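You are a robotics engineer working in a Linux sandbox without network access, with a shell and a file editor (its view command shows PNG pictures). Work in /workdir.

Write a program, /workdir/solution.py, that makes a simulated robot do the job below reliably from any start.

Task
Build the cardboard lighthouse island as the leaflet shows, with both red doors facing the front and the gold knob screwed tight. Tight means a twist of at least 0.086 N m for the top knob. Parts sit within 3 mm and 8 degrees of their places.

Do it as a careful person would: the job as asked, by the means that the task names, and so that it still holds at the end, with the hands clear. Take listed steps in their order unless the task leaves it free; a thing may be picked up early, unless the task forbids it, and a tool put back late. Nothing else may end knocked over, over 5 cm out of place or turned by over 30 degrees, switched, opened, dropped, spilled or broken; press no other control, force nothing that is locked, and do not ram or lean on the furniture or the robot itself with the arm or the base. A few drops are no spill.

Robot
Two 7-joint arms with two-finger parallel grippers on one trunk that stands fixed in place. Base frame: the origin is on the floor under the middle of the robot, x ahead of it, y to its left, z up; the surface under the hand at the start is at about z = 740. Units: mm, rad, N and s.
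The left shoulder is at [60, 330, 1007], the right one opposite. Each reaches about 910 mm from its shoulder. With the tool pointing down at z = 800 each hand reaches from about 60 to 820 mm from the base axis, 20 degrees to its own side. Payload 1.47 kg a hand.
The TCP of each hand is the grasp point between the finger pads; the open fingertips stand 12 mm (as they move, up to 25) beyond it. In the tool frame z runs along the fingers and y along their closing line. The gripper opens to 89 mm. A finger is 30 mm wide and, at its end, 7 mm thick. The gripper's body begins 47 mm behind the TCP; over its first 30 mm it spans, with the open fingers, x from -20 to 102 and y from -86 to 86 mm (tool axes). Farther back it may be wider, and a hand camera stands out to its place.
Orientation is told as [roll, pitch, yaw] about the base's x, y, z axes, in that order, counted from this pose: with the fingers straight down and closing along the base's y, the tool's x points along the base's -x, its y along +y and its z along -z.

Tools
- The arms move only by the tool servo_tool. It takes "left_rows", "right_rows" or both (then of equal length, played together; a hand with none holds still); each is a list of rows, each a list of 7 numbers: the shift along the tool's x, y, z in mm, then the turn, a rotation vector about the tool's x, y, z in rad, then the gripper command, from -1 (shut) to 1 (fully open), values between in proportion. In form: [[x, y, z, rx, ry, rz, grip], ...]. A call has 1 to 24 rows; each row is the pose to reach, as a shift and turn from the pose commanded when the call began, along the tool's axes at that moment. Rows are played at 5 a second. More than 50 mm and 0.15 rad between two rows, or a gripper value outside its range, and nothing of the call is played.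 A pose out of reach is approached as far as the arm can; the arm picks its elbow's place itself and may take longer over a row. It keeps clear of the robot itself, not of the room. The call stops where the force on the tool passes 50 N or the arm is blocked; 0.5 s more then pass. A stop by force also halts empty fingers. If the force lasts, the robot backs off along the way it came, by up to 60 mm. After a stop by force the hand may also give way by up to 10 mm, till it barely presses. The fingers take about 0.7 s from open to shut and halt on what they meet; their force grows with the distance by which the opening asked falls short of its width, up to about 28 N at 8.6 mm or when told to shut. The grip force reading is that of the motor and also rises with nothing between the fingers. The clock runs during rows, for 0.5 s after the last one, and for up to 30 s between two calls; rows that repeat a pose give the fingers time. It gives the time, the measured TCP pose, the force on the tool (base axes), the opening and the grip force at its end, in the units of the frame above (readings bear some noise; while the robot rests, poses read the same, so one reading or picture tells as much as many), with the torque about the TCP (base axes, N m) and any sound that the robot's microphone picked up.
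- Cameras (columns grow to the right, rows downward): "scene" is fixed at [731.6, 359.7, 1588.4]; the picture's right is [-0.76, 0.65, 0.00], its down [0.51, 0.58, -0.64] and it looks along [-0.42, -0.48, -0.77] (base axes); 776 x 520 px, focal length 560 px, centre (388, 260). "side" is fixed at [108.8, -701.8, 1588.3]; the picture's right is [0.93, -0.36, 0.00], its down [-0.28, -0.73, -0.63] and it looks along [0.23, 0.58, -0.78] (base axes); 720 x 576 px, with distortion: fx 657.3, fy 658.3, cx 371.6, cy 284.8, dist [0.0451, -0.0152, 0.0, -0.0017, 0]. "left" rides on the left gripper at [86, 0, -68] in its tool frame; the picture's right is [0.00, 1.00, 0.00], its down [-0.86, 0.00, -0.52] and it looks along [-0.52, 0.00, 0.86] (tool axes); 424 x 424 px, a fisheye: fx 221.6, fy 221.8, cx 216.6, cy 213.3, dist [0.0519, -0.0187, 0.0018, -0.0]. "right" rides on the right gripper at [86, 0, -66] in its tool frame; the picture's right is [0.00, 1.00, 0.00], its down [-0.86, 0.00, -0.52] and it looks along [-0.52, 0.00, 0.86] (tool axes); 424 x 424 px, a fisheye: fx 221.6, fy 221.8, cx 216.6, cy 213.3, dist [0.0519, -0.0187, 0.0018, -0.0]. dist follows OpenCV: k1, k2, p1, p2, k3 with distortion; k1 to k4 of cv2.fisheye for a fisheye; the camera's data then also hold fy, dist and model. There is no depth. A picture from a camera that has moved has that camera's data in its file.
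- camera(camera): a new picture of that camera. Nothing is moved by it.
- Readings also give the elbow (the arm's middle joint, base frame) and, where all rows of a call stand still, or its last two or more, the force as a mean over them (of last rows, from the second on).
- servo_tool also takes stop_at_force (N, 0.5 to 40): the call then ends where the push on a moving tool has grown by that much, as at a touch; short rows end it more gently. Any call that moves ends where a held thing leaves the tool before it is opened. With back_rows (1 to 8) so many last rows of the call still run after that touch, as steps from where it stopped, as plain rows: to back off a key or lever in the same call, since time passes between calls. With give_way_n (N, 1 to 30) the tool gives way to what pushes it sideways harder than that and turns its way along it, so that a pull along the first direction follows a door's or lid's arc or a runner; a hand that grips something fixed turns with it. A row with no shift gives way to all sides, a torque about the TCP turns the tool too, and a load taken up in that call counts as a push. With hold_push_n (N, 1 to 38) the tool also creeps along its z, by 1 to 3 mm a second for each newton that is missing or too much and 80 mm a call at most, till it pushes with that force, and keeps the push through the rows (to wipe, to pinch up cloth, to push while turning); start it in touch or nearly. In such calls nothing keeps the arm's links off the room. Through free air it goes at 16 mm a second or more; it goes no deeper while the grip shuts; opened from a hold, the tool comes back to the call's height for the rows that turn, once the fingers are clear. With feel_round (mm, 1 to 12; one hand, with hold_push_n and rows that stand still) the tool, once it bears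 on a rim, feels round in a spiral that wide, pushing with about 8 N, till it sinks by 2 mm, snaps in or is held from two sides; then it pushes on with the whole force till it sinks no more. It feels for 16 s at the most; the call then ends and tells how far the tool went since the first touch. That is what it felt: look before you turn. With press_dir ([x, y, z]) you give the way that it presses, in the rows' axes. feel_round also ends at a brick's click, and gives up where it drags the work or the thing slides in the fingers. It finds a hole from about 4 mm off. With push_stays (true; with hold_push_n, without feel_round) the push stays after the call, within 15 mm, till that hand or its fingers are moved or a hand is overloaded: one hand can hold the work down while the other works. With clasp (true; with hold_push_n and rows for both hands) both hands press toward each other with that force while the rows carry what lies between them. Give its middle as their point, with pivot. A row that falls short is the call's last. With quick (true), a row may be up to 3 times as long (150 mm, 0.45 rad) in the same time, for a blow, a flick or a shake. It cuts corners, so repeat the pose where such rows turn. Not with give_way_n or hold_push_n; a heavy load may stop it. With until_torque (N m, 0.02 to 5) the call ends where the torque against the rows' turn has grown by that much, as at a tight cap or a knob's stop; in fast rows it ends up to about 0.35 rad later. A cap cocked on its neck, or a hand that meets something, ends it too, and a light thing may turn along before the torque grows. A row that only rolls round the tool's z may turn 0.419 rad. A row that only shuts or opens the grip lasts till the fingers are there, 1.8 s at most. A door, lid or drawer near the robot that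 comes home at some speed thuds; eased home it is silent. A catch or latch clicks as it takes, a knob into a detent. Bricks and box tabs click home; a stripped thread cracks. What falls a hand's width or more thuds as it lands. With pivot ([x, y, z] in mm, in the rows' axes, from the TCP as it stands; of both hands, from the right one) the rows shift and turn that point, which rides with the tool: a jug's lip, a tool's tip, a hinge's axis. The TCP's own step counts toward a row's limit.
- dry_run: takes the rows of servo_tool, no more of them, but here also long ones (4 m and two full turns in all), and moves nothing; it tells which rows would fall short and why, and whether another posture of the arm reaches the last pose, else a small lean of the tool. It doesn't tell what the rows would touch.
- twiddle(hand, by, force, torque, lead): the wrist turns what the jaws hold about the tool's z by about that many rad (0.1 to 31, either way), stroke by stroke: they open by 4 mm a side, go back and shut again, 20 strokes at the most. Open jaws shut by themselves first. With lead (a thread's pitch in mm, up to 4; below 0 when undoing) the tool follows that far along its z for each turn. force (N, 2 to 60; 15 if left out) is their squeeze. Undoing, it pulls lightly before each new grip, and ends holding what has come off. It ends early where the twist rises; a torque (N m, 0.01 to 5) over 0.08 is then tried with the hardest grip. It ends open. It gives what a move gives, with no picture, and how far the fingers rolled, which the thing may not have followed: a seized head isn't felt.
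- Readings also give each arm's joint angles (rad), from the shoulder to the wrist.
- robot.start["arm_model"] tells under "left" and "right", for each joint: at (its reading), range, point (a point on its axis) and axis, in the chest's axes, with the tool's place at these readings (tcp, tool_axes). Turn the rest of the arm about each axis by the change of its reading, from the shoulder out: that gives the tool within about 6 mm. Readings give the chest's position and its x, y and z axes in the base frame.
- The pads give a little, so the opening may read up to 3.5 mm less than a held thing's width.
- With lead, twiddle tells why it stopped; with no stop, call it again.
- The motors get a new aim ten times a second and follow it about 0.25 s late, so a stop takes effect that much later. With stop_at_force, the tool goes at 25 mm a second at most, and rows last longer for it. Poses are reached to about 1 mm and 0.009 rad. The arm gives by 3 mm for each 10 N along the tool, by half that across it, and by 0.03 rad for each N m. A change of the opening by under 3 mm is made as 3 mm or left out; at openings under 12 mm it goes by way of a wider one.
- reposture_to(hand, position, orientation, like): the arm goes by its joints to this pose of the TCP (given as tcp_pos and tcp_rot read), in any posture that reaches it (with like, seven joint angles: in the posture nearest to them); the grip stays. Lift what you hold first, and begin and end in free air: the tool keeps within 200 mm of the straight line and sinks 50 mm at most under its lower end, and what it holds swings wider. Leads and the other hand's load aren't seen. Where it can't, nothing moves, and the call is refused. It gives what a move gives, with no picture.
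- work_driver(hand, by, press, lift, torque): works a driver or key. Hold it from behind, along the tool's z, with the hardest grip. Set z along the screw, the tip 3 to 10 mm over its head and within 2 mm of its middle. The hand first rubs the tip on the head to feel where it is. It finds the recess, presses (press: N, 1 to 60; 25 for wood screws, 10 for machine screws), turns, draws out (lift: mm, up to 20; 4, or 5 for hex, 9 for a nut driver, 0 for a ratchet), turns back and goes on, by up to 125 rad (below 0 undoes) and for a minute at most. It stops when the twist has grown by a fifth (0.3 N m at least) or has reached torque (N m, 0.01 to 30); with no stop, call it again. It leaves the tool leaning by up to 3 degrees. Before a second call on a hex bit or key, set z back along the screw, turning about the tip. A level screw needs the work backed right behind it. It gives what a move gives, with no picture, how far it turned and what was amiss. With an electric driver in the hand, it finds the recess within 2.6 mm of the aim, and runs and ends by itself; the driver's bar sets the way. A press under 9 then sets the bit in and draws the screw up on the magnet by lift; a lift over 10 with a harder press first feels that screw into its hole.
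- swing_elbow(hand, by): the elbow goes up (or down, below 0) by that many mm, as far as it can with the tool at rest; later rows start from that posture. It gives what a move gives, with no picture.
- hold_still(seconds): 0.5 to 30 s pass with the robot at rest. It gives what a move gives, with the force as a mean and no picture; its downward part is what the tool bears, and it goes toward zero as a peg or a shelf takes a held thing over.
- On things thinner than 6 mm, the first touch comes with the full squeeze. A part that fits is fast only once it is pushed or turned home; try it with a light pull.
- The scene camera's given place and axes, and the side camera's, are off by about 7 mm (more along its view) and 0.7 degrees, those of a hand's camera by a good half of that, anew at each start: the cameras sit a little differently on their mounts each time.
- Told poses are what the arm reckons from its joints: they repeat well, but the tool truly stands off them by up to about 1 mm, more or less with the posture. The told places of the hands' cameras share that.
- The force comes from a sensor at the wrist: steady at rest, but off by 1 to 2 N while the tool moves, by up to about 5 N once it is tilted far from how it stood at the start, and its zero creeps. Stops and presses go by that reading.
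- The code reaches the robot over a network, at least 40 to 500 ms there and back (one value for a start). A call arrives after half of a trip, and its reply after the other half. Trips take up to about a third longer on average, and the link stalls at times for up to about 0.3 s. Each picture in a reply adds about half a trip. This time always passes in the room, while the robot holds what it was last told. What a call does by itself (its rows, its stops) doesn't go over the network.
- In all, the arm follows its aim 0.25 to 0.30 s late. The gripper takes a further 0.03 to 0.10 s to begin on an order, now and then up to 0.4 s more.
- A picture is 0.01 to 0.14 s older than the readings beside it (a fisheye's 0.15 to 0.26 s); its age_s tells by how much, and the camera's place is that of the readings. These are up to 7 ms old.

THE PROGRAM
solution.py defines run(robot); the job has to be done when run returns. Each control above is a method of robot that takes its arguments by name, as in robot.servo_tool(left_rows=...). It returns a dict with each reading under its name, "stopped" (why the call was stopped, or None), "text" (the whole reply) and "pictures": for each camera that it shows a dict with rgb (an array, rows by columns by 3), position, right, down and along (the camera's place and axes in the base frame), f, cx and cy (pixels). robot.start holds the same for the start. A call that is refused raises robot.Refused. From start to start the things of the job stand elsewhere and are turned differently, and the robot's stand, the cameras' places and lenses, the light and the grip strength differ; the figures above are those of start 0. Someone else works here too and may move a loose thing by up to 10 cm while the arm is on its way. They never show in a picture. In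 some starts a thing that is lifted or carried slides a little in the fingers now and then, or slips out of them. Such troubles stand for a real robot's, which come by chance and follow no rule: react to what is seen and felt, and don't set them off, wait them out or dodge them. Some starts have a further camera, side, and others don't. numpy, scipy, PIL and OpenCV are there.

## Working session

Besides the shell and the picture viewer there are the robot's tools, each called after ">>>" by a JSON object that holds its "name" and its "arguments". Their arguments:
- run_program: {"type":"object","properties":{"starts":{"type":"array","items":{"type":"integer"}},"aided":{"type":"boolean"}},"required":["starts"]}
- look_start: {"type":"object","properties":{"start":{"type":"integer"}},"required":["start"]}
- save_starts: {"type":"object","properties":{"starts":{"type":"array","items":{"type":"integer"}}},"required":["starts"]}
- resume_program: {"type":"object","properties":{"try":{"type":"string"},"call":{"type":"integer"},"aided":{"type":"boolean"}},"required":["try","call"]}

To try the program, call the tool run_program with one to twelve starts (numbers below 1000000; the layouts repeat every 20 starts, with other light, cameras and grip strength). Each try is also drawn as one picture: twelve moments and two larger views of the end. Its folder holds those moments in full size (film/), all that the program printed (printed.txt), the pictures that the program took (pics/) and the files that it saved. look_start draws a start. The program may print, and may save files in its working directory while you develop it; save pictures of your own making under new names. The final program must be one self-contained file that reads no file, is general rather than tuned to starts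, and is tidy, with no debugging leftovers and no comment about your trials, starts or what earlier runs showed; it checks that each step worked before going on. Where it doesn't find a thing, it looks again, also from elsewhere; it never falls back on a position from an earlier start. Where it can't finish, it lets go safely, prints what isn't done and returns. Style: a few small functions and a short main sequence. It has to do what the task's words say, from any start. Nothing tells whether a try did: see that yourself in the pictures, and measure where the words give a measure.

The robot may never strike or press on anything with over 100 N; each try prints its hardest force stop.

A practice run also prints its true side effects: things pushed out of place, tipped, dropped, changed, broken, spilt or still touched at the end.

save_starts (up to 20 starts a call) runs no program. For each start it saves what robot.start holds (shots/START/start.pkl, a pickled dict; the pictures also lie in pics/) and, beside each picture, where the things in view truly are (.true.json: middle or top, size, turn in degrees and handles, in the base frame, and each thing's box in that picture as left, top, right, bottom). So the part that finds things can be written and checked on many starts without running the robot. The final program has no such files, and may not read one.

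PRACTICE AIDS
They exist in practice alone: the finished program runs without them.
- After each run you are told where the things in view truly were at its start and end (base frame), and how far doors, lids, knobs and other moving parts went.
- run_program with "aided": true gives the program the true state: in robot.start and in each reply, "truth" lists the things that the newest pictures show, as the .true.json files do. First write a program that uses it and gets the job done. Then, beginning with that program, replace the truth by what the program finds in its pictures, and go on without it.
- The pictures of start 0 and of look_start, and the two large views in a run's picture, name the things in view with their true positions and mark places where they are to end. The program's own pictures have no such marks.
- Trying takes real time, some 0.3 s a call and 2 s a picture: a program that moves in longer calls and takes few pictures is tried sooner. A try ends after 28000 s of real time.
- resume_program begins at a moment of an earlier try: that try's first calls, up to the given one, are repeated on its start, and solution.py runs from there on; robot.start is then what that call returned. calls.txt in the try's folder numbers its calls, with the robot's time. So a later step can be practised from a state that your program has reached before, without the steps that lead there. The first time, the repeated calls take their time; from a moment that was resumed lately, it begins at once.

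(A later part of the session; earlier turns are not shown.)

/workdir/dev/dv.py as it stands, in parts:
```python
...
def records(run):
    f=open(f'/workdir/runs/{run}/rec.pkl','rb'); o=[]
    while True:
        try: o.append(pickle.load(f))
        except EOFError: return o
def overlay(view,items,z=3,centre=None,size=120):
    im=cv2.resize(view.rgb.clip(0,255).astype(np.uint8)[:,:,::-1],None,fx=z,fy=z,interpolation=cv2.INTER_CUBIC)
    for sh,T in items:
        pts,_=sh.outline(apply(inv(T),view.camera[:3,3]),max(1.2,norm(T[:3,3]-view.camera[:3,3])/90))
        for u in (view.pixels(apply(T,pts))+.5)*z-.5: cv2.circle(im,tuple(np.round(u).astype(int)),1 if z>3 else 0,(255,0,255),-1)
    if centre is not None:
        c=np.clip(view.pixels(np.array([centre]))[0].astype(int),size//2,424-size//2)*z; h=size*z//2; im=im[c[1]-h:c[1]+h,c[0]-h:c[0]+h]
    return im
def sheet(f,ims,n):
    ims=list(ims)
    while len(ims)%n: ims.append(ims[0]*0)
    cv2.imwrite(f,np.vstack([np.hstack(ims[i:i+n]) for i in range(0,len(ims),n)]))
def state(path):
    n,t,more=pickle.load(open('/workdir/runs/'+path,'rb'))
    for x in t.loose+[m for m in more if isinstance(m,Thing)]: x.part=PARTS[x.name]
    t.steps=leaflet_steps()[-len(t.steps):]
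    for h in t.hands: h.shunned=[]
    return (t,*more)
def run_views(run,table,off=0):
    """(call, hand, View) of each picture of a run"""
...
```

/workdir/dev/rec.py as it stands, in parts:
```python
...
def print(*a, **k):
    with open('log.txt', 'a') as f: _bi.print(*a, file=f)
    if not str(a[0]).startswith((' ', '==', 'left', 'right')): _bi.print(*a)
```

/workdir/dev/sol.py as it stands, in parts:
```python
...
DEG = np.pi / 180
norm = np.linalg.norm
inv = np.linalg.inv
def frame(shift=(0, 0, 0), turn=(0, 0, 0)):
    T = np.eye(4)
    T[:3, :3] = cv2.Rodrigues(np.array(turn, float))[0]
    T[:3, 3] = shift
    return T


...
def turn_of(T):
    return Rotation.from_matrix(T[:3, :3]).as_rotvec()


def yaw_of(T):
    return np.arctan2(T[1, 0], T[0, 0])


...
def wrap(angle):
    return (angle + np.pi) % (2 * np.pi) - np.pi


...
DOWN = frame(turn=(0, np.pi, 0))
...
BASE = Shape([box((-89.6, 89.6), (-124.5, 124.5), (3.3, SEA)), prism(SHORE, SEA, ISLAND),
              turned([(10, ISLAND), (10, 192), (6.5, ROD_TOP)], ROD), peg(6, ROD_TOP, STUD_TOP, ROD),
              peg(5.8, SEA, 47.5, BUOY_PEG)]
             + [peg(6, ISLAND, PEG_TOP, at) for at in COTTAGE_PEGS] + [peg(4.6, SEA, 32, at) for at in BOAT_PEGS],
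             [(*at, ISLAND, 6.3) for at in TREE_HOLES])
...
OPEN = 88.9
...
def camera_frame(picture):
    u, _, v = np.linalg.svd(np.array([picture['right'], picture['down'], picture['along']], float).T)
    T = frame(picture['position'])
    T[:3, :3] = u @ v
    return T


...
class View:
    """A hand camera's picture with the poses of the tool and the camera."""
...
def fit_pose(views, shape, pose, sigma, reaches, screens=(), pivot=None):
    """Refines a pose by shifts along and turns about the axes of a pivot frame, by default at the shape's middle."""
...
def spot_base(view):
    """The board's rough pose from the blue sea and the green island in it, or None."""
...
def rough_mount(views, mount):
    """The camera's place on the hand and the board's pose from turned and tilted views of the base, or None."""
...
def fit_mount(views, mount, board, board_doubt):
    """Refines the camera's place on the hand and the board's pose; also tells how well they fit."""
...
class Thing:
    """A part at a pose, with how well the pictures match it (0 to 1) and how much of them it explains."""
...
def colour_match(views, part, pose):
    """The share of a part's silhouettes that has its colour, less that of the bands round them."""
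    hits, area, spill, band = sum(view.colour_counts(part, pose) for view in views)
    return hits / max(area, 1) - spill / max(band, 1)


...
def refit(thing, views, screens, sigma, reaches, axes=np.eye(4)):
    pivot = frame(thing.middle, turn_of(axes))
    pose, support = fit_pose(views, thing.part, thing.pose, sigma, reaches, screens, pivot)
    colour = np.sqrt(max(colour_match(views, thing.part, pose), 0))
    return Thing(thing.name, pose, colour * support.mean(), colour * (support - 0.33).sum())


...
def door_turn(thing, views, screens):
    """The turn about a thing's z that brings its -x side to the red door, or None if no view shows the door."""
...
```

```bash
cd /workdir/dev && cat > t2.py <<'E'
from dv import *
for run in sys.argv[1:]:
    R=[r for r in records(run) if not isinstance(r[2],str)]
    for i,(k,kw,rep) in enumerate(R):
        if k=='servo_tool':
            L=[l for l in rep['text'].splitlines() if not l.startswith(('left_','right_','time_s','chest')) and l.strip()]
            if any('short' in l or 'reach' in l or 'block' in l for l in L):
                h='left' if 'left_rows' in kw else 'right'
                print(run,i,h,len(kw[h+'_rows']),rep[h+'_tcp_pos'],rep[h+'_tcp_rot'],rep[h+'_joint angles'],'\n     ',' | '.join(L)[:420])
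E
python3 t2.py 024_start32 024_start21 024_start24 | cut -c1-520 | head -90
```

```text
024_start32 47 left 13 [546.1, -48.6, 995.5] [0.002, 0.003, 2.602] [3.06, -1.047, -1.602, 1.204, -1.07, 1.723, 0.614] 
      left hand out of reach, approached as far as the arm can: row 9 (row 9: joint 1 at its end (1 is at the shoulder); short by 9.0 mm and 0.0 rad) | left joints allow a turn about the tool's z of: [3.665, -2.443]
024_start32 48 left 15 [545.8, -48.9, 998.3] [0.002, 0.003, 2.602] [3.065, -1.044, -1.6, 1.196, -1.066, 1.728, 0.613] 
      left hand out of reach, approached as far as the arm can: row 1 (row 1: joint 1 at its end (1 is at the shoulder); short by 21.0 mm and 0.0 rad) | left joints allow a turn about the tool's z of: [3.665, -2.443]
024_start32 276 left 15 [459.1, -101.9, 943.2] [0.0, 0.003, 1.266] [3.06, -1.042, -1.627, 1.487, -1.038, 1.562, -0.487] 
      left hand out of reach, approached as far as the arm can: row 8 (row 8: joint 1 at its end (1 is at the shoulder); short by 29.0 mm and 0.07 rad) | left joints allow a turn about the tool's z of: [2.618, -3.491]
024_start32 277 left 20 [460.7, -100.9, 953.3] [0.0, 0.003, 1.274] [3.065, -1.03, -1.621, 1.466, -1.026, 1.58, -0.489] 
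      left hand out of reach, approached as far as the arm can: row 1 (row 1: joint 1 at its end (1 is at the shoulder); short by 28.0 mm and 0.0 rad) | left joints allow a turn about the tool's z of: [2.618, -3.491]
024_start32 418 right 19 [553.0, 73.6, 833.0] [-0.005, 0.0, -2.465] [3.061, -1.372, -1.613, 1.339, -1.365, 1.573, 0.576] 
      right hand out of reach, approached as far as the arm can: row 15 (row 15: joint 1 at its end (1 is at the shoulder); short by 21.0 mm and 0.035 rad) | right joints allow a turn about the tool's z of: [2.443, -3.491]
024_start32 419 right 19 [553.5, 72.3, 846.0] [-0.005, 0.002, -2.465] [3.058, -1.354, -1.6, 1.333, -1.351, 1.588, 0.572] 
      right hand out of reach, approached as far as the arm can: row 1 (row 1: joint 1 at its end (1 is at the shoulder); short by 25.0 mm and 0.0 rad) | right joints allow a turn about the tool's z of: [2.443, -3.491]
024_start32 424 right 22 [567.6, 62.6, 861.4] [0.0, 0.0, -1.743] [3.061, -1.319, -1.611, 1.286, -1.319, 1.604, -0.194] 
      right hand out of reach, approached as far as the arm can: row 16 (row 16: joint 1 at its end (1 is at the shoulder); short by 12.0 mm and 0.07 rad) | right joints allow a turn about the tool's z of: [3.142, -2.793]
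024_start32 425 right 19 [566.9, 61.3, 871.3] [0.004, 0.0, -1.742] [3.061, -1.304, -1.604, 1.283, -1.309, 1.614, -0.197] 
      right hand out of reach, approached as far as the arm can: row 1 (row 1: joint 1 at its end (1 is at the shoulder); short by 30.0 mm and 0.0 rad) | right joints allow a turn about the tool's z of: [3.142, -2.793]
024_start21 69 left 20 [645.0, -42.7, 960.1] [-0.096, 0.168, 1.566] [3.054, -1.19, -1.623, 1.065, -1.199, 1.517, -0.574] 
      left hand out of reach, approached as far as the arm can: row 6 (row 6: joint 1 at its end (1 is at the shoulder); short by 2.0 mm and 0.087 rad) | left joints allow a turn about the tool's z of: [2.443, -3.665]
024_start21 70 left 19 [645.3, -42.0, 965.2] [-0.096, 0.166, 1.564] [3.058, -1.182, -1.623, 1.052, -1.194, 1.525, -0.583] 
      left hand out of reach, approached as far as the arm can: row 1 (row 1: joint 1 at its end (1 is at the shoulder); short by 25.0 mm and 0.0 rad) | left joints allow a turn about the tool's z of: [2.443, -3.665]
024_start21 142 right 18 [601.0, -85.5, 1012.2] [0.145, 0.147, 1.515] [3.061, -1.093, -1.578, 0.869, -1.164, 2.072, 2.491] 
      right hand out of reach, approached as far as the arm can: row 13 (row 13: joint 1 at its end (1 is at the shoulder); short by 4.0 mm and 0.035 rad) | right joints allow a turn about the tool's z of: [0.524, -5.585]
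024_start21 146 right 15 [645.9, -44.4, 1000.3] [-0.002, -0.002, 3.0] [3.067, -1.124, -1.595, 0.883, -1.201, 1.829, 0.993] 
      right hand out of reach, approached as far as the arm can: row 2 (row 2: joint 1 at its end (1 is at the shoulder); short by 20.0 mm and 0.0 rad) | right joints allow a turn about the tool's z of: [2.094, -4.014]
024_start21 239 left 18 [539.5, 17.8, 1022.0] [0.059, -0.348, -3.136] [3.061, -1.052, -1.66, 0.915, -0.771, 1.974, 0.99] 
      left hand out of reach, approached as far as the arm can: row 16 (row 16: joint 1 at its end (1 is at the shoulder); short by 3.0 mm and 0.122 rad) | left joints allow a turn about the tool's z of: [4.014, -2.094]
024_start21 240 left 3 [540.0, 19.9, 1022.0] [0.046, -0.354, -3.093] [3.058, -1.051, -1.667, 0.913, -0.761, 1.976, 1.026] 
      left hand out of reach, approached as far as the arm can: row 2 (row 2: joint 1 at its end (1 is at the shoulder); short by 3.0 mm and 0.07 rad) | left joints allow a turn about the tool's z of: [4.014, -1.92]
024_start21 245 right 22 [643.6, -41.8, 1001.7] [0.006, 0.004, -0.283] [3.065, -1.115, -1.607, 0.892, -1.182, 1.822, -2.002] 
      right hand out of reach, approached as far as the arm can: row 2 (row 2: joint 1 at its end (1 is at the shoulder); short by 18.0 mm and 0.0 rad) | right joints allow a turn about the tool's z of: [5.061, -1.047]
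024_start21 252 left 18 [542.9, 16.3, 1021.7] [0.096, -0.329, 3.058] [3.063, -1.061, -1.646, 0.911, -0.791, 1.97, 0.906] 
      left hand out of reach, approached as far as the arm can: row 15 (row 15: joint 1 at its end (1 is at the shoulder); short by 2.0 mm and 0.087 rad) | left joints allow a turn about the tool's z of: [4.014, -2.094]
024_start21 253 left 3 [542.5, 17.4, 1021.6] [0.084, -0.335, 3.096] [3.056, -1.059, -1.649, 0.916, -0.784, 1.969, 0.941] 
      left hand out of reach, approached as far as the arm can: row 1 (row 1: joint 1 at its end (1 is at the shoulder); short by 2.0 mm and 0.07 rad) | left joints allow a turn about the tool's z of: [4.014, -2.094]
024_start21 263 left 18 [542.3, 16.1, 1022.4] [0.084, -0.33, 3.098] [3.056, -1.103, -1.559, 0.915, -0.864, 1.997, 0.974] 
      left hand out of reach, approached as far as the arm can: row 15 (row 15: joint 1 at its end (1 is at the shoulder); short by 2.0 mm and 0.052 rad) | left joints allow a turn about the tool's z of: [4.014, -2.094]
024_start21 264 left 3 [542.7, 17.8, 1022.6] [0.071, -0.339, 3.13] [3.063, -1.101, -1.569, 0.899, -0.859, 2.005, 0.995] 
      left hand out of reach, approached as far as the arm can: row 1 (row 1: joint 1 at its end (1 is at the shoulder); short by 2.0 mm and 0.052 rad) | left joints allow a turn about the tool's z of: [4.014, -2.094]
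024_start24 80 left 18 [549.7, 38.9, 1022.2] [-0.03, -0.366, -2.915] [3.061, -1.107, -1.576, 0.848, -0.867, 2.059, 1.175] 
      left hand out of reach, approached as far as the arm can: row 2 (row 2: joint 1 at its end (1 is at the shoulder); short by 4.0 mm and 0.035 rad) | left joints allow a turn about the tool's z of: [4.189, -1.92]
024_start24 91 left 18 [550.1, 39.0, 1022.3] [-0.03, -0.37, -2.923] [3.07, -1.105, -1.585, 0.833, -0.864, 2.065, 1.162] 
      left hand out of reach, approached as far as the arm can: row 2 (row 2: joint 1 at its end (1 is at the shoulder); short by 5.0 mm and 0.052 rad) | left joints allow a turn about the tool's z of: [4.189, -1.92]
024_start24 101 left 18 [551.3, 42.7, 1021.8] [0.002, -0.388, -2.981] [3.065, -1.07, -1.67, 0.831, -0.775, 2.04, 1.077] 
      left hand out of reach, approached as far as the arm can: row 2 (row 2: joint 1 at its end (1 is at the shoulder); short by 9.0 mm and 0.105 rad) | left joints allow a turn about the tool's z of: [4.189, -1.92]
024_start24 112 left 18 [548.6, 38.4, 1022.6] [-0.037, -0.361, -2.906] [3.061, -1.098, -1.588, 0.853, -0.857, 2.054, 1.183] 
      left hand out of reach, approached as far as the arm can: row 2 (row 2: joint 1 at its end (1 is at the shoulder); short by 4.0 mm and 0.035 rad) | left joints allow a turn about the tool's z of: [4.189, -1.92]
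024_start24 123 left 18 [551.6, 43.1, 1021.8] [0.007, -0.383, -2.979] [3.047, -1.11, -1.576, 0.848, -0.85, 2.056, 1.11] 
      left hand out of reach, approached as far as the arm can: row 2 (row 2: joint 1 at its end (1 is at the shoulder); short by 9.0 mm and 0.105 rad) | left joints allow a turn about the tool's z of: [4.189, -1.92]
024_start24 134 left 18 [548.0, 37.1, 1021.9] [-0.049, -0.356, -2.867] [3.056, -1.049, -1.686, 0.878, -0.77, 2.009, 1.196] 
      left hand out of reach, approached as far as the arm can: row 3 (row 3: joint 1 at its end (1 is at the shoulder); short by 10.0 mm and 0.105 rad) | left joints allow a turn about the tool's z of: [4.189, -1.745]
024_start24 145 left 18 [551.5, 43.8, 1021.4] [0.002, -0.386, -2.985] [3.06, -1.114, -1.573, 0.829, -0.862, 2.072, 1.1] 
      left hand out of reach, approached as far as the arm can: row 2 (row 2: joint 1 at its end (1 is at the shoulder); short by 10.0 mm and 0.105 rad) | left joints allow a turn about the tool's z of: [4.189, -1.92]
024_start24 156 left 18 [548.8, 37.2, 1023.1] [-0.047, -0.351, -2.866] [3.054, -1.103, -1.569, 0.869, -0.874, 2.049, 1.232] 
      left hand out of reach, approached as far as the arm can: row 3 (row 3: joint 1 at its end (1 is at the shoulder); short by 11.0 mm and 0.105 rad) | left joints allow a turn about the tool's z of: [4.189, -1.745]
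```

View /workdir/v/a.png

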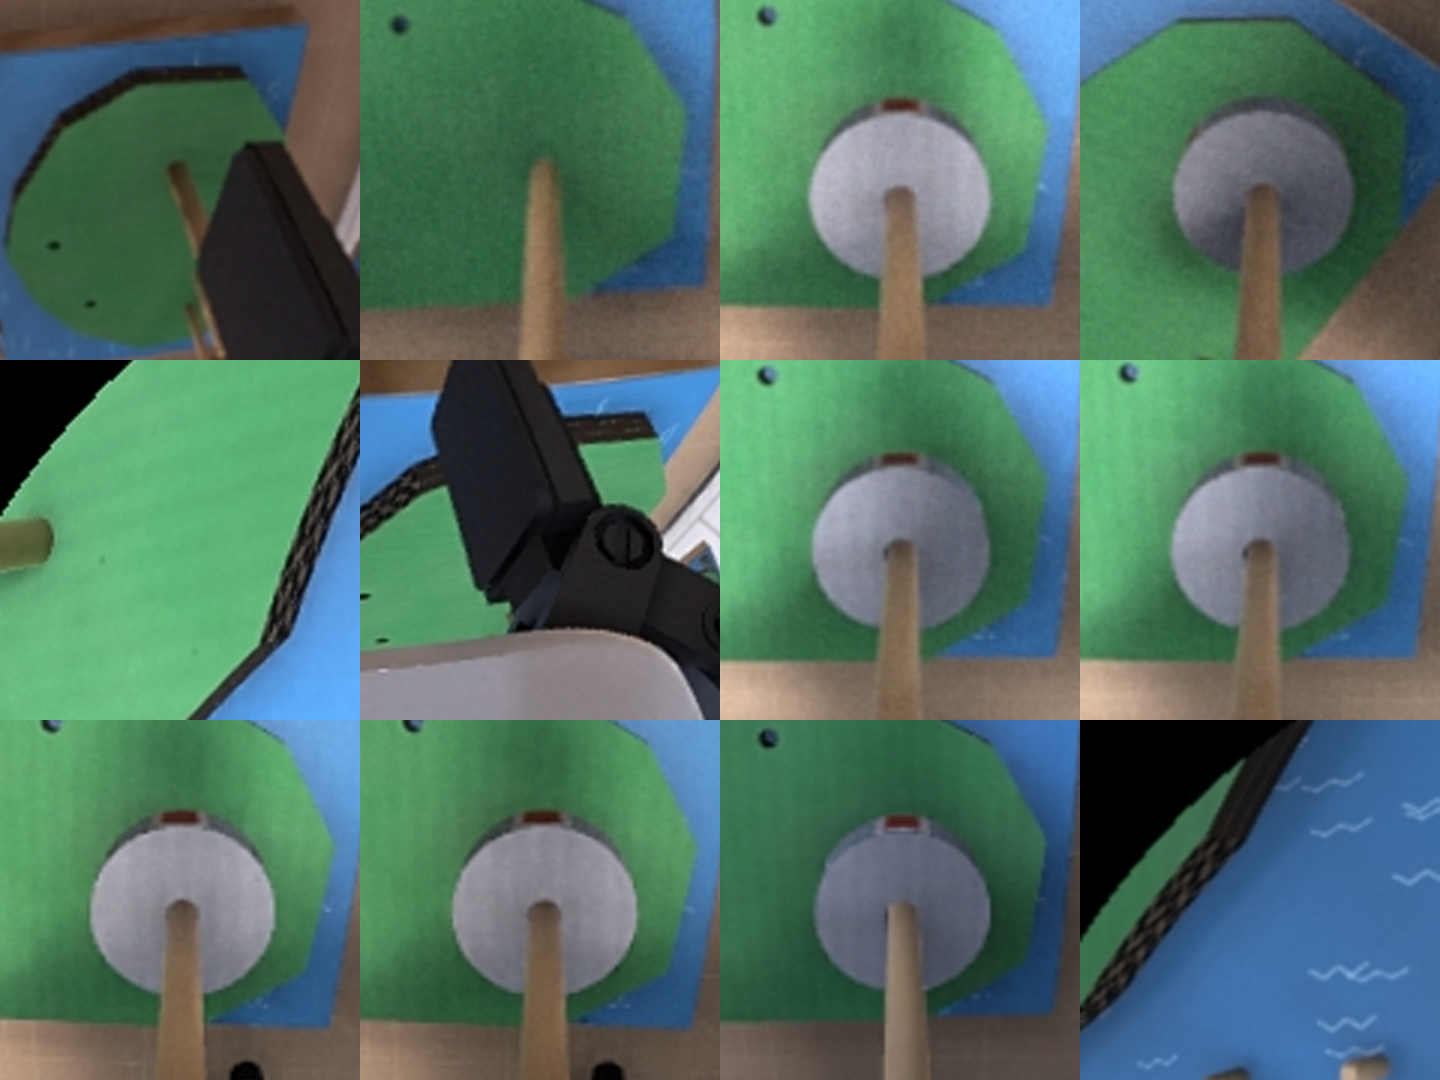

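```bash
cd /workdir/dev && cat > t2.py <<'E'
from dv import *
run=sys.argv[1]
R=[r for r in records(run) if not isinstance(r[2],str)]
if len(sys.argv)>4:
    for j in R[0][2]['arm_model']['left']['joints'] if 'joints' in R[0][2]['arm_model']['left'] else [R[0][2]['arm_model']['left']]: print(j)
for i,(k,kw,rep) in enumerate(R):
    if k in('servo_tool','reposture_to') and int(sys.argv[2])<=i<=int(sys.argv[3]):
        h=kw.get('hand') or ('left' if 'left_rows' in kw else 'right')
        p=np.array(rep[h+'_tcp_pos']); s=1 if h=='left' else -1
        print(i,k[:3],h[0],p.round(),np.round(rep[h+'_tcp_rot'],1),'bear',round(np.degrees(np.arctan2(p[1]-330*s,p[0]-60))*s),np.round(rep[h+'_joint angles'],2),np.round(rep[h+'_elbow']),'SHORT' if 'out of reach' in rep['text'] else '')
E
python3 t2.py 024_start32 1 110 m | cut -c1-200
```

```text
{'at': [0.86516, -0.16668, -0.35936, 2.03383, -0.05952, 1.26484, -2.61206], 'range': [[-3.05433, 3.05433], [-2.02458, 2.05949], [-3.05433, 3.05433], [-0.05236, 3.15905], [-3.05433, 3.05433], [-1.65806
1 ser l [ 444.  131. 1080.] [-0.  0.  0.] bear -27 [ 0.86 -0.17 -0.35  1.89 -0.06  1.41 -2.61] [  73.  342. 1304.] 
2 rep l [ 280.  430. 1090.] [ 0.   0.  -2.7] bear 25 [ 0.4  -0.96 -0.45  2.32 -0.36  1.72  0.5 ] [-126.  434. 1215.] 
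3 ser r [ 430. -170. 1080.] [ 0. -0.  0.] bear -23 [ 1.47 -0.44 -0.85  1.97 -0.32  1.47 -2.44] [  90. -426. 1287.] 
4 rep r [ 280. -430. 1090.] [-0.   0.   2.7] bear 25 [ 0.4  -0.95 -0.45  2.32 -0.36  1.71  0.5 ] [-126. -434. 1215.] 
5 ser l [ 280.  429. 1090.] [ 0.   0.  -2.7] bear 24 [ 0.4  -0.95 -0.45  2.32 -0.36  1.71  0.5 ] [-125.  434. 1216.] 
6 ser r [ 392. -182. 1032.] [ 0.2 -0.3 -0.9] bear -24 [ 1.38 -0.69 -0.61  2.38 -0.71  1.33 -1.18] [  61. -486. 1261.] 
7 ser r [ 412. -137. 1021.] [-0.  -0.4 -0.4] bear -29 [ 1.55 -0.55 -0.71  2.31 -0.76  1.27 -1.57] [  92. -449. 1278.] 
9 ser r [ 453. -255. 1008.] [ 0.   0.2 -2. ] bear -11 [ 1.2  -0.67 -0.93  2.32 -0.39  1.1  -0.64] [  43. -492. 1256.] 
11 ser r [ 571. -211. 1023.] [ 0.  -0.4  2.7] bear -13 [ 0.8   0.72 -1.13  1.2   0.73  1.96  0.25] [ 241. -213. 1213.] 
13 ser r [ 529.  -94. 1008.] [0.  0.2 1.1] bear -27 [ 1.44  0.98 -1.61  1.4   0.77  1.79  1.96] [ 144.  -96. 1171.] 
15 ser r [ 406. -344. 1014.] [ 0.  -0.   1.5] bear 2 [ 1.88  0.84 -2.26  2.29  0.62  1.48  0.99] [  38. -132. 1228.] 
17 ser r [ 478. -485. 1015.] [-0.   0.   2.4] bear 20 [ 1.66  0.22 -2.11  2.02  0.21  1.25  0.18] [ 101. -287. 1299.] 
19 ser r [ 607. -454. 1014.] [ 0.  -0.  -2.3] bear 13 [ 2.06 -0.53 -2.    1.52 -0.48  1.41 -0.74] [ 181. -454. 1249.] 
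21 ser r [ 556. -434. 1014.] [ 0.   0.  -0.9] bear 12 [ 1.7  -0.62 -1.56  1.75 -0.63  1.43 -1.99] [ 133. -492. 1245.] 
23 ser r [ 280. -429. 1089.] [0.  0.  2.7] bear 24 [ 0.25 -0.9  -0.37  2.33 -0.3   1.67  0.41] [-129. -398. 1227.] 
24 ser l [ 375.    4. 1038.] [-0.2 -0.2  0.9] bear -46 [ 1.44 -0.27 -0.48  2.14 -0.4   1.1  -1.19] [  80.  365. 1302.] 
25 ser l [ 405. -131. 1020.] [ 0.  -0.4 -0. ] bear -53 [ 1.46  0.19 -0.46  1.76 -0.27  1.01 -2.04] [  95.  232. 1286.] 
27 ser l [ 494.  -46. 1009.] [-0.   0.2  1.5] bear -41 [ 1.27  0.27 -0.72  1.69  0.43  1.14 -1.19] [ 128.  228. 1278.] 
29 ser l [ 481.  -51. 1023.] [-0.  -0.4  3.1] bear -42 [ 0.98  0.79 -0.76  0.86  0.67  2.    0.43] [ 220.  154. 1186.] 
31 ser l [ 429. -149. 1009.] [-0.   0.2 -1.6] bear -52 [ 1.42  0.94 -1.11  0.83  0.62  1.85  2.18] [ 145.   90. 1161.] 
33 ser l [ 405.   35. 1015.] [ 0.   0.  -2.3] bear -41 [ 2.4   0.36 -1.86  1.98  0.36  1.29  1.28] [  28.  233. 1286.] 
35 ser l [ 476.  175. 1015.] [-0.   0.   3.1] bear -20 [ 2.46  0.21 -2.18  2.02  0.18  1.24  0.2 ] [  63.  277. 1300.] 
37 ser l [ 605.  145. 1014.] [ 0.  -0.   1.8] bear -19 [ 2.72 -0.55 -2.11  1.44 -0.47  1.42 -0.76] [ 238.  361. 1244.] 
39 ser l [ 554.  125. 1015.] [-0.  -0.   0.3] bear -23 [ 2.46 -0.58 -1.74  1.63 -0.57  1.42 -2.05] [ 223.  394. 1248.] 
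41 ser l [547.  50. 818.] [0. 0. 0.] bear -30 [ 2.77 -0.87 -2.02  1.78 -0.88  1.09 -2.08] [ 299.  374. 1179.] 
43 ser l [548.  51. 802.] [0.  0.  2.5] bear -30 [ 2.89 -0.76 -2.22  1.8  -0.73  0.96  0.39] [ 288.  346. 1198.] 
44 ser l [548.  51. 778.] [0.  0.  2.6] bear -30 [ 2.87 -0.83 -2.21  1.81 -0.83  0.94  0.45] [ 300.  353. 1181.] 
45 ser l [548.  51. 778.] [0.  0.  2.6] bear -30 [ 2.87 -0.83 -2.21  1.81 -0.82  0.94  0.45] [ 300.  353. 1182.] 
46 ser l [548.  51. 802.] [0.  0.  2.6] bear -30 [ 2.84 -0.8  -2.16  1.8  -0.79  0.98  0.43] [ 293.  356. 1191.] 
47 ser l [546. -49. 996.] [0.  0.  2.6] bear -38 [ 3.06 -1.05 -1.6   1.2  -1.07  1.72  0.61] [ 318.  298. 1152.] SHORT
48 ser l [546. -49. 998.] [0.  0.  2.6] bear -38 [ 3.06 -1.04 -1.6   1.2  -1.07  1.73  0.61] [ 317.  297. 1153.] SHORT
49 rep l [ 280.  430. 1090.] [ 0.   0.  -2.7] bear 24 [ 0.4  -0.95 -0.44  2.32 -0.36  1.71  0.5 ] [-126.  433. 1216.] 
50 ser l [ 547.  -92. 1005.] [0.  0.  2.6] bear -41 [ 0.82  0.65 -0.18  1.04  0.11  1.46  0.15] [ 215.  177. 1210.] 
52 ser l [545. -94. 991.] [0.  0.  2.6] bear -41 [ 0.83  0.64 -0.18  1.09  0.11  1.42  0.14] [ 214.  177. 1211.] 
53 ser l [546. -93. 940.] [0.  0.  2.6] bear -41 [ 0.83  0.64 -0.17  1.23  0.11  1.27  0.14] [ 213.  176. 1211.] 
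54 ser l [546. -93. 916.] [0.  0.  2.6] bear -41 [ 0.83  0.64 -0.17  1.3   0.11  1.19  0.14] [ 213.  175. 1210.] 
55 ser l [546. -93. 916.] [0.  0.  2.6] bear -41 [ 0.83  0.64 -0.17  1.3   0.11  1.19  0.14] [ 213.  175. 1210.] 
56 ser l [546. -94. 966.] [0.  0.  2.6] bear -41 [ 0.82  0.63 -0.17  1.18  0.1   1.33  0.14] [ 212.  179. 1214.] 
58 ser l [544. -93. 932.] [ 0.  0. -0.] bear -41 [ 0.54  0.66  0.27  1.23 -0.18  1.27 -2.34] [ 241.  205. 1208.] 
60 ser l [541. 123. 828.] [ 0.  -0.   2.7] bear -23 [ 0.58  0.36 -0.19  2.    0.1   0.78 -0.16] [ 193.  255. 1263.] 
61 ser l [542. 135. 816.] [0.  0.  2.8] bear -22 [ 0.58  0.37 -0.21  2.03  0.12  0.75 -0.05] [ 195.  254. 1261.] 
63 ser l [539. 135. 798.] [-0.   0.   2.8] bear -22 [ 0.62  0.41 -0.24  2.05  0.14  0.7  -0.05] [ 200.  246. 1256.] 
64 ser l [540. 135. 775.] [0.  0.  2.8] bear -22 [ 0.6   0.46 -0.22  2.05  0.16  0.65 -0.07] [ 211.  240. 1247.] 
65 ser l [540. 135. 775.] [0.  0.  2.8] bear -22 [ 0.6   0.46 -0.22  2.05  0.16  0.65 -0.08] [ 211.  241. 1247.] 
66 ser l [540. 135. 799.] [0.  0.  2.8] bear -22 [ 0.61  0.41 -0.23  2.04  0.14  0.71 -0.07] [ 201.  247. 1256.] 
67 ser l [ 546.  -94. 1003.] [ 0.  -0.   2.1] bear -41 [ 0.73  0.66 -0.02  1.01  0.01  1.47 -0.34] [ 225.  184. 1207.] 
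69 ser l [545. -93. 990.] [0.  0.  2.1] bear -41 [ 0.73  0.63 -0.02  1.09  0.02  1.41 -0.34] [ 222.  187. 1212.] 
70 ser l [546. -94. 946.] [-0.   0.   2.1] bear -41 [ 0.76  0.64 -0.06  1.21  0.04  1.29 -0.35] [ 219.  183. 1211.] 
72 ser l [546. -94. 917.] [-0.   0.   2.1] bear -41 [ 0.76  0.65 -0.06  1.27  0.04  1.22 -0.36] [ 221.  182. 1208.] 
73 ser l [546. -94. 917.] [-0.   0.   2.1] bear -41 [ 0.76  0.65 -0.06  1.27  0.04  1.22 -0.36] [ 221.  182. 1209.] 
74 ser l [546. -94. 967.] [-0.   0.   2.1] bear -41 [ 0.75  0.63 -0.05  1.16  0.03  1.35 -0.36] [ 220.  185. 1212.] 
76 ser l [ 279.  430. 1089.] [ 0.  -0.  -2.7] bear 24 [ 0.23 -0.9  -0.37  2.33 -0.29  1.67  0.39] [-128.  394. 1228.] 
77 ser r [ 383. -317.  817.] [-0.  -0.  -3.1] bear -2 [ 0.59 -0.24 -0.58  2.75 -0.23  0.61  0.13] [  53. -370. 1302.] 
79 ser r [ 383. -318.  798.] [ 0.   0.  -3.1] bear -2 [ 0.61 -0.17 -0.6   2.77 -0.2   0.52  0.1 ] [  71. -358. 1303.] 
80 ser r [ 383. -317.  776.] [-0.  -0.  -3.1] bear -2 [ 0.64 -0.07 -0.62  2.77 -0.09  0.43  0.02] [  96. -341. 1302.] 
81 ser r [ 383. -317.  776.] [-0.  -0.  -3.1] bear -2 [ 0.64 -0.07 -0.62  2.77 -0.09  0.43  0.02] [  96. -341. 1302.] 
82 ser r [ 383. -317.  800.] [-0.  -0.  -3.1] bear -2 [ 0.6  -0.17 -0.6   2.76 -0.19  0.53  0.09] [  70. -359. 1303.] 
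83 ser r [ 546.  -92. 1002.] [-0.  -0.  -1.6] bear -26 [ 0.87  0.25 -0.47  1.66  0.12  1.27 -1.19] [ 154. -256. 1280.] 
85 ser r [545. -93. 992.] [ 0.   0.  -1.6] bear -26 [ 0.87  0.24 -0.47  1.7   0.12  1.23 -1.2 ] [ 153. -257. 1280.] 
86 ser r [546. -92. 933.] [-0.  -0.  -1.6] bear -26 [ 0.86  0.29 -0.44  1.8   0.14  1.09 -1.21] [ 162. -247. 1274.] 
87 ser r [546. -92. 916.] [-0.  -0.  -1.6] bear -26 [ 0.89  0.32 -0.48  1.83  0.17  1.04 -1.22] [ 164. -240. 1271.] 
88 ser r [546. -92. 916.] [-0.  -0.  -1.6] bear -26 [ 0.89  0.32 -0.48  1.83  0.17  1.04 -1.22] [ 164. -240. 1271.] 
89 ser r [545. -92. 967.] [-0.  -0.  -1.6] bear -26 [ 0.88  0.27 -0.48  1.74  0.13  1.17 -1.2 ] [ 156. -251. 1277.] 
91 ser r [ 566. -326.  818.] [ 0.  -0.   2.1] bear 0 [ 0.82  0.49 -0.86  2.06  0.51  0.82  0.71] [ 203. -235. 1250.] 
93 ser r [ 562. -320.  798.] [-0.   0.3  2. ] bear -1 [ 1.07  0.57 -0.98  2.2   0.42  0.56  0.93] [ 186. -191. 1238.] 
94 ser r [ 562. -320.  780.] [-0.   0.3  2.1] bear -1 [ 1.03  0.6  -0.92  2.2   0.45  0.51  0.92] [ 195. -187. 1231.] 
95 ser r [ 562. -320.  780.] [-0.   0.3  2.1] bear -1 [ 1.03  0.6  -0.92  2.2   0.45  0.51  0.91] [ 195. -187. 1231.] 
96 ser r [ 562. -320.  804.] [-0.   0.3  2.1] bear -1 [ 1.09  0.56 -1.    2.2   0.4   0.56  0.94] [ 182. -192. 1241.] 
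97 ser r [ 546.  -87. 1006.] [0.  0.3 1.6] bear -27 [ 1.4   0.65 -1.2   1.46  0.34  1.5   1.79] [ 140. -149. 1229.] 
99 ser r [545. -86. 995.] [-0.   0.3  1.6] bear -27 [ 1.43  0.64 -1.21  1.51  0.34  1.45  1.8 ] [ 135. -148. 1230.] 
100 ser r [546. -86. 944.] [-0.   0.3  1.6] bear -27 [ 1.44  0.7  -1.18  1.6   0.39  1.34  1.79] [ 135. -135. 1219.] 
101 ser r [546. -87. 914.] [-0.   0.3  1.6] bear -27 [ 1.43  0.72 -1.15  1.65  0.41  1.28  1.79] [ 137. -129. 1213.] 
102 ser r [546. -87. 914.] [-0.   0.3  1.6] bear -27 [ 1.43  0.72 -1.15  1.65  0.41  1.28  1.79] [ 137. -129. 1213.] 
103 ser r [545. -87. 964.] [-0.   0.3  1.6] bear -27 [ 1.45  0.68 -1.21  1.57  0.38  1.39  1.79] [ 133. -138. 1222.] 
105 ser r [ 280. -429. 1091.] [0.  0.  2.7] bear 24 [ 2.26  0.85 -2.88  2.33  0.2   1.64 -0.27] [ -47. -177. 1239.] 
106 ser l [370.  70. 817.] [-0.   0.   2.3] bear -40 [ 0.85  0.05 -0.15  2.47  0.    0.62 -0.1 ] [ 110.  285. 1297.] 
108 ser l [368.  71. 798.] [0.  0.  2.3] bear -40 [ 0.85  0.09 -0.14  2.49  0.03  0.56 -0.12] [ 118.  276. 1294.] 
109 ser l [367.  70. 777.] [0.  0.  2.3] bear -40 [ 0.84  0.15 -0.14  2.5   0.05  0.49 -0.13] [ 129.  264. 1289.] 
110 ser l [367.  71. 777.] [ 0.  -0.   2.3] bear -40 [ 0.84  0.15 -0.14  2.5   0.04  0.5  -0.12] [ 129.  263. 1289.] 
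```

```bash
cd /workdir/dev && cat > t1.py <<'E'
from dv import *
T={21:-20,24:162,25:-162,30:40,31:-99,32:-94}
ims=[]
for s in T:
    run=f'024_start{s}'; t,=state(run+'/state_20.pkl')
    th=[x for x in t.loose if x.name=='tower foot'][0]
    print(s,'true',T[s]+90,'survey',round(yaw_of(th.pose)/DEG,1),th.middle)
    if s==21: th=Thing('tower foot',frame((501.6,152.1,749)))
    for n,h,v in run_views(run,t):
        if n<40 or n>62: continue
        if colour_match([v],th.part,th.pose)>0.3 and norm(v.camera[:3,3]-th.middle)<260:
            a=refit(th,[v],t.screens,[2,2,.02,.002,.002,.05],(4,3,2,1.5))
            d=door_turn(a,[v],t.screens)
            print('    ',n,h,round(a.match,2),d is not None and round(wrap(yaw_of(a.pose)+d)/DEG,1),v.camera[:3,3]-a.middle)
            if d is not None: ims.append(overlay(v,[],3,a.middle,120))
sheet('/workdir/v/a.png',ims[:8],4)
E
python3 t1.py
```

```text
21 true 70 survey 69.6 [555.28  89.57 759.  ]
     48 left 0.75 False [ 60.8   18.08 232.3 ]
     56 left 0.6 65.4 [-32.62 -74.59 121.53]
24 true 252 survey -108.0 [466.54 207.78 759.01]
     44 left 0.55 -108.6 [ 25.51  83.83 128.12]
25 true -72 survey 0.3 [327.32  68.92 759.04]
     42 left 0.37 False [-91.19   0.87 132.81]
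     45 left 0.32 False [ 92.61   0.6  132.8 ]
     47 left 0.34 False [ -1.97 -91.24 132.5 ]
     50 left 0.3 -71.2 [ -2.9   92.94 132.31]
30 true 130 survey 131.7 [344.66 215.91 759.  ]
     42 left 0.62 129.9 [ 54.23 -66.49 128.71]
31 true -9 survey 1.4 [417.88 286.98 759.01]
     43 left 0.56 -8.0 [-76.32 -31.83 121.65]
32 true -4 survey -6.4 [547.57  50.51 758.99]
     42 left 0.73 -3.7 [-87.58  -0.78 129.17]
```

```bash
cd /workdir/dev && cat > t3.py <<'E'
from dv import *
def calib_views(run):
    R=[r for r in records(run) if not isinstance(r[2],str)]; out={'left':[], 'right':[]}; last=None
    for i,(k,kw,rep) in enumerate(R[:44]):
        if k=='camera':
            h=kw['camera']
            if len(out[h])<8:
                T=frame(last[h+'_tcp_pos']); T[:3,:3]=Rotation.from_euler('xyz',last[h+'_tcp_rot']).as_matrix()
                out[h].append((rep['pictures'][h],T@DOWN))
        else: last=rep
    res={}
    for h,l in out.items():
        mounts=[inv(T)@camera_frame(p) for p,T in l]
        told = mounts[0] @ frame(turn=np.mean([turn_of(inv(mounts[0]) @ T) for T in mounts], 0))
        told[:3, 3] = np.mean([T[:3, 3] for T in mounts], 0)
        res[h]=told,[View(p, camera_frame(p) @ inv(told), told, OPEN) for p,_ in l]
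    return res
if __name__=='__main__':
  for run in sys.argv[1:]:
    for h,(told,views) in calib_views(run).items():
        print(run,h,'told',told[:3,3])
        for v in views[:4]:
            p=spot_base(v)
            if p is None: print('   none'); continue
            q,s=fit_pose([v], BASE, p, [10, 10, 10, 0.006, 0.006, 0.03], (8, 6, 4, 3, 2))
            print('   ',p[:3,3],round(yaw_of(p)*1000),'->',q[:3,3],turn_of(q)*1000,round(s.mean(),2))
        m,b=rough_mount(views[:4],told); print('  rough',m[:3,3],b[:3,3])
        for k in range(4):
            m,b,s=fit_mount(views,m,b,3); print('  fit',m[:3,3],turn_of(inv(told)@m)*1000,b[:3,3],round(yaw_of(b)*1000,1),round(s,2))
E
python3 t3.py 024_start25 024_start24 024_start21
```

```text
024_start25 left told [ 86.58   0.09 -67.72]
    [ 417.5 -105.   749. ] 0 -> [ 418.97 -105.99  747.7 ] [ 2.12 -1.65 -7.94] 0.88
    [ 416. -102.  749.] 0 -> [ 416.09 -102.43  746.01] [ -0.48  -2.83 -10.16] 0.88
    [ 411.5 -105.   749. ] 0 -> [ 411.36 -104.26  748.18] [-3.69 -0.68 -7.63] 0.89
    [ 414.5 -108.   749. ] 0 -> [ 414.67 -107.36  746.26] [ 0.9   1.02 -7.59] 0.89
  rough [ 89.75   0.51 -70.11] [ 415.27 -105.01  749.11]
  fit [ 89.88   0.14 -69.96] [-0.47  3.01 -5.09] [ 415.33 -104.84  748.96] -2.4 0.86
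  fit [ 89.87   0.14 -69.96] [-0.45  3.01 -5.11] [ 415.33 -104.84  748.96] -2.4 0.86
  fit [ 89.87   0.14 -69.96] [-0.46  3.04 -5.1 ] [ 415.33 -104.83  748.96] -2.4 0.86
  fit [ 89.87   0.14 -69.96] [-0.46  3.02 -5.11] [ 415.33 -104.84  748.96] -2.4 0.86
024_start25 right told [ 86.48  -0.03 -68.38]
    [ 419.  -103.5  749. ] 0 -> [ 420.85 -103.35  746.88] [  4.21 -11.2    0.98] 0.79
    [ 419. -108.  749.] 0 -> [ 420.14 -106.74  744.78] [-12.86 -10.5   -4.24] 0.89
    [ 416. -111.  749.] 0 -> [ 412.27 -109.48  743.  ] [-14.07   1.1    4.23] 0.85
    [ 413. -108.  749.] 0 -> [ 413.9  -107.93  743.74] [-1.17  2.07 -0.14] 0.86
  rough [ 87.06  -3.47 -76.22] [ 416.78 -106.86  752.  ]
  fit [ 88.77   2.44 -75.94] [ -5.74 -16.08  -3.  ] [ 416.98 -107.04  751.97] -5.6 0.62
  fit [ 88.74   2.51 -75.92] [ -5.67 -16.28  -3.06] [ 416.99 -107.03  752.02] -5.7 0.63
  fit [ 88.75   2.49 -75.9 ] [ -5.69 -16.25  -3.07] [ 416.98 -107.03  752.  ] -5.7 0.63
  fit [ 88.75   2.51 -75.92] [ -5.72 -16.31  -3.09] [ 416.99 -107.02  752.02] -5.7 0.63
024_start24 left told [ 86.38   0.02 -67.68]
    [514.49  -6.94 749.  ] -14 -> [514.92  -7.02 750.74] [  3.01  -7.76 -14.37] 0.83
    [512.5   -4.26 749.  ] -14 -> [513.36  -4.88 748.95] [  6.72  -3.22 -16.16] 0.88
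    [513.5  -4.5 749. ] 0 -> [514.4   -4.55 749.76] [ 1.35 -0.17 -9.62] 0.82
    [514.7   -6.06 749.  ] -14 -> [515.07  -5.37 750.66] [ -1.28  -0.32 -10.18] 0.87
  rough [ 86.7    0.24 -67.18] [514.44  -5.45 749.53]
  fit [ 85.55  -1.44 -68.03] [  3.08  10.71 -10.96] [515.18  -4.91 749.36] 3.4 0.64
  fit [ 85.53  -1.44 -68.03] [  3.18  10.74 -10.96] [515.18  -4.91 749.36] 3.5 0.64
  fit [ 85.52  -1.45 -68.02] [  3.19  10.77 -10.93] [515.18  -4.91 749.36] 3.4 0.64
  fit [ 85.53  -1.45 -68.03] [  3.16  10.78 -10.97] [515.19  -4.91 749.37] 3.5 0.64
024_start24 right told [ 87.41  -0.1  -67.78]
    [506.   -4.5 749. ] 0 -> [507.72  -5.35 747.25] [-2.67 -1.13  3.35] 0.86
    [514.94   2.37 749.  ] 15 -> [514.98   2.38 752.07] [-4.18 -0.23  4.28] 0.9
    [524.   -4.5 749. ] 0 -> [522.38  -3.9  747.51] [ 0.85 -1.76  3.72] 0.84
    [516.5 -12.  749. ] 0 -> [515.16 -11.63 752.01] [0.87 0.45 4.03] 0.89
  rough [ 80.07   1.46 -66.93] [515.06  -4.62 749.38]
  fit [ 80.06   1.89 -67.01] [ 0.24 -2.33  1.63] [515.17  -4.76 749.04] 1.6 0.82
  fit [ 80.11   1.87 -67.  ] [ 0.08 -2.31  1.69] [515.17  -4.76 749.04] 1.7 0.83
  fit [ 80.11   1.87 -67.01] [ 0.06 -2.31  1.69] [515.17  -4.76 749.04] 1.7 0.82
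  fit [ 80.11   1.87 -67.  ] [ 0.08 -2.29  1.7 ] [515.17  -4.76 749.04] 1.7 0.83
024_start21 left told [ 86.5    0.15 -67.99]
    [ 609.5 -108.   749. ] 0 -> [ 608.74 -107.7   752.16] [-7.61 -3.47 -2.55] 0.84
    [ 617.  -109.5  749. ] 0 -> [ 616.46 -108.58  755.37] [ 0.69 -6.2   0.27] 0.85
   none
    [ 617.  -103.5  749. ] 0 -> [ 614.93 -102.01  756.23] [-4.21 -2.79  2.32] 0.79
  rough [ 81.36   0.81 -61.27] [ 615.77 -105.59  747.98]
  fit [ 81.14  -0.82 -62.57] [1.88 4.17 2.91] [ 615.17 -105.45  748.84] 0.4 0.78
  fit [ 81.12  -0.83 -62.54] [1.94 4.21 2.94] [ 615.17 -105.44  748.82] 0.3 0.78
  fit [ 81.11  -0.84 -62.54] [1.96 4.24 2.93] [ 615.17 -105.44  748.82] 0.3 0.79
  fit [ 81.12  -0.84 -62.56] [1.95 4.24 2.93] [ 615.17 -105.45  748.84] 0.3 0.78
024_start21 right told [ 86.4   -0.12 -68.51]
    [ 612.5 -108.   749. ] 0 -> [ 614.17 -108.37  747.02] [-0.19  5.83 -7.53] 0.81
    [ 611.  -103.5  749. ] 0 -> [ 611.46 -102.72  747.68] [ 2.32  6.91 -1.77] 0.85
    [ 617.  -103.5  749. ] 0 -> [ 615.96 -101.8   747.79] [-4.03 -9.36 -5.16] 0.86
    [ 617.  -106.5  749. ] 0 -> [ 618.34 -107.19  747.11] [-7.85 -3.66 -3.12] 0.85
  rough [ 86.23   3.59 -70.41] [ 614.98 -105.02  749.2 ]
  fit [ 89.     2.16 -70.45] [-7.88  5.98 -4.07] [ 614.7  -104.7   749.45] 2.6 0.78
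  fit [ 89.02   2.16 -70.45] [-7.93  5.98 -4.05] [ 614.7  -104.69  749.44] 2.5 0.78
  fit [ 89.02   2.15 -70.45] [-7.93  6.02 -4.02] [ 614.7  -104.7   749.44] 2.6 0.78
  fit [ 89.02   2.17 -70.45] [-7.93  5.98 -4.06] [ 614.7  -104.7   749.44] 2.6 0.78
```

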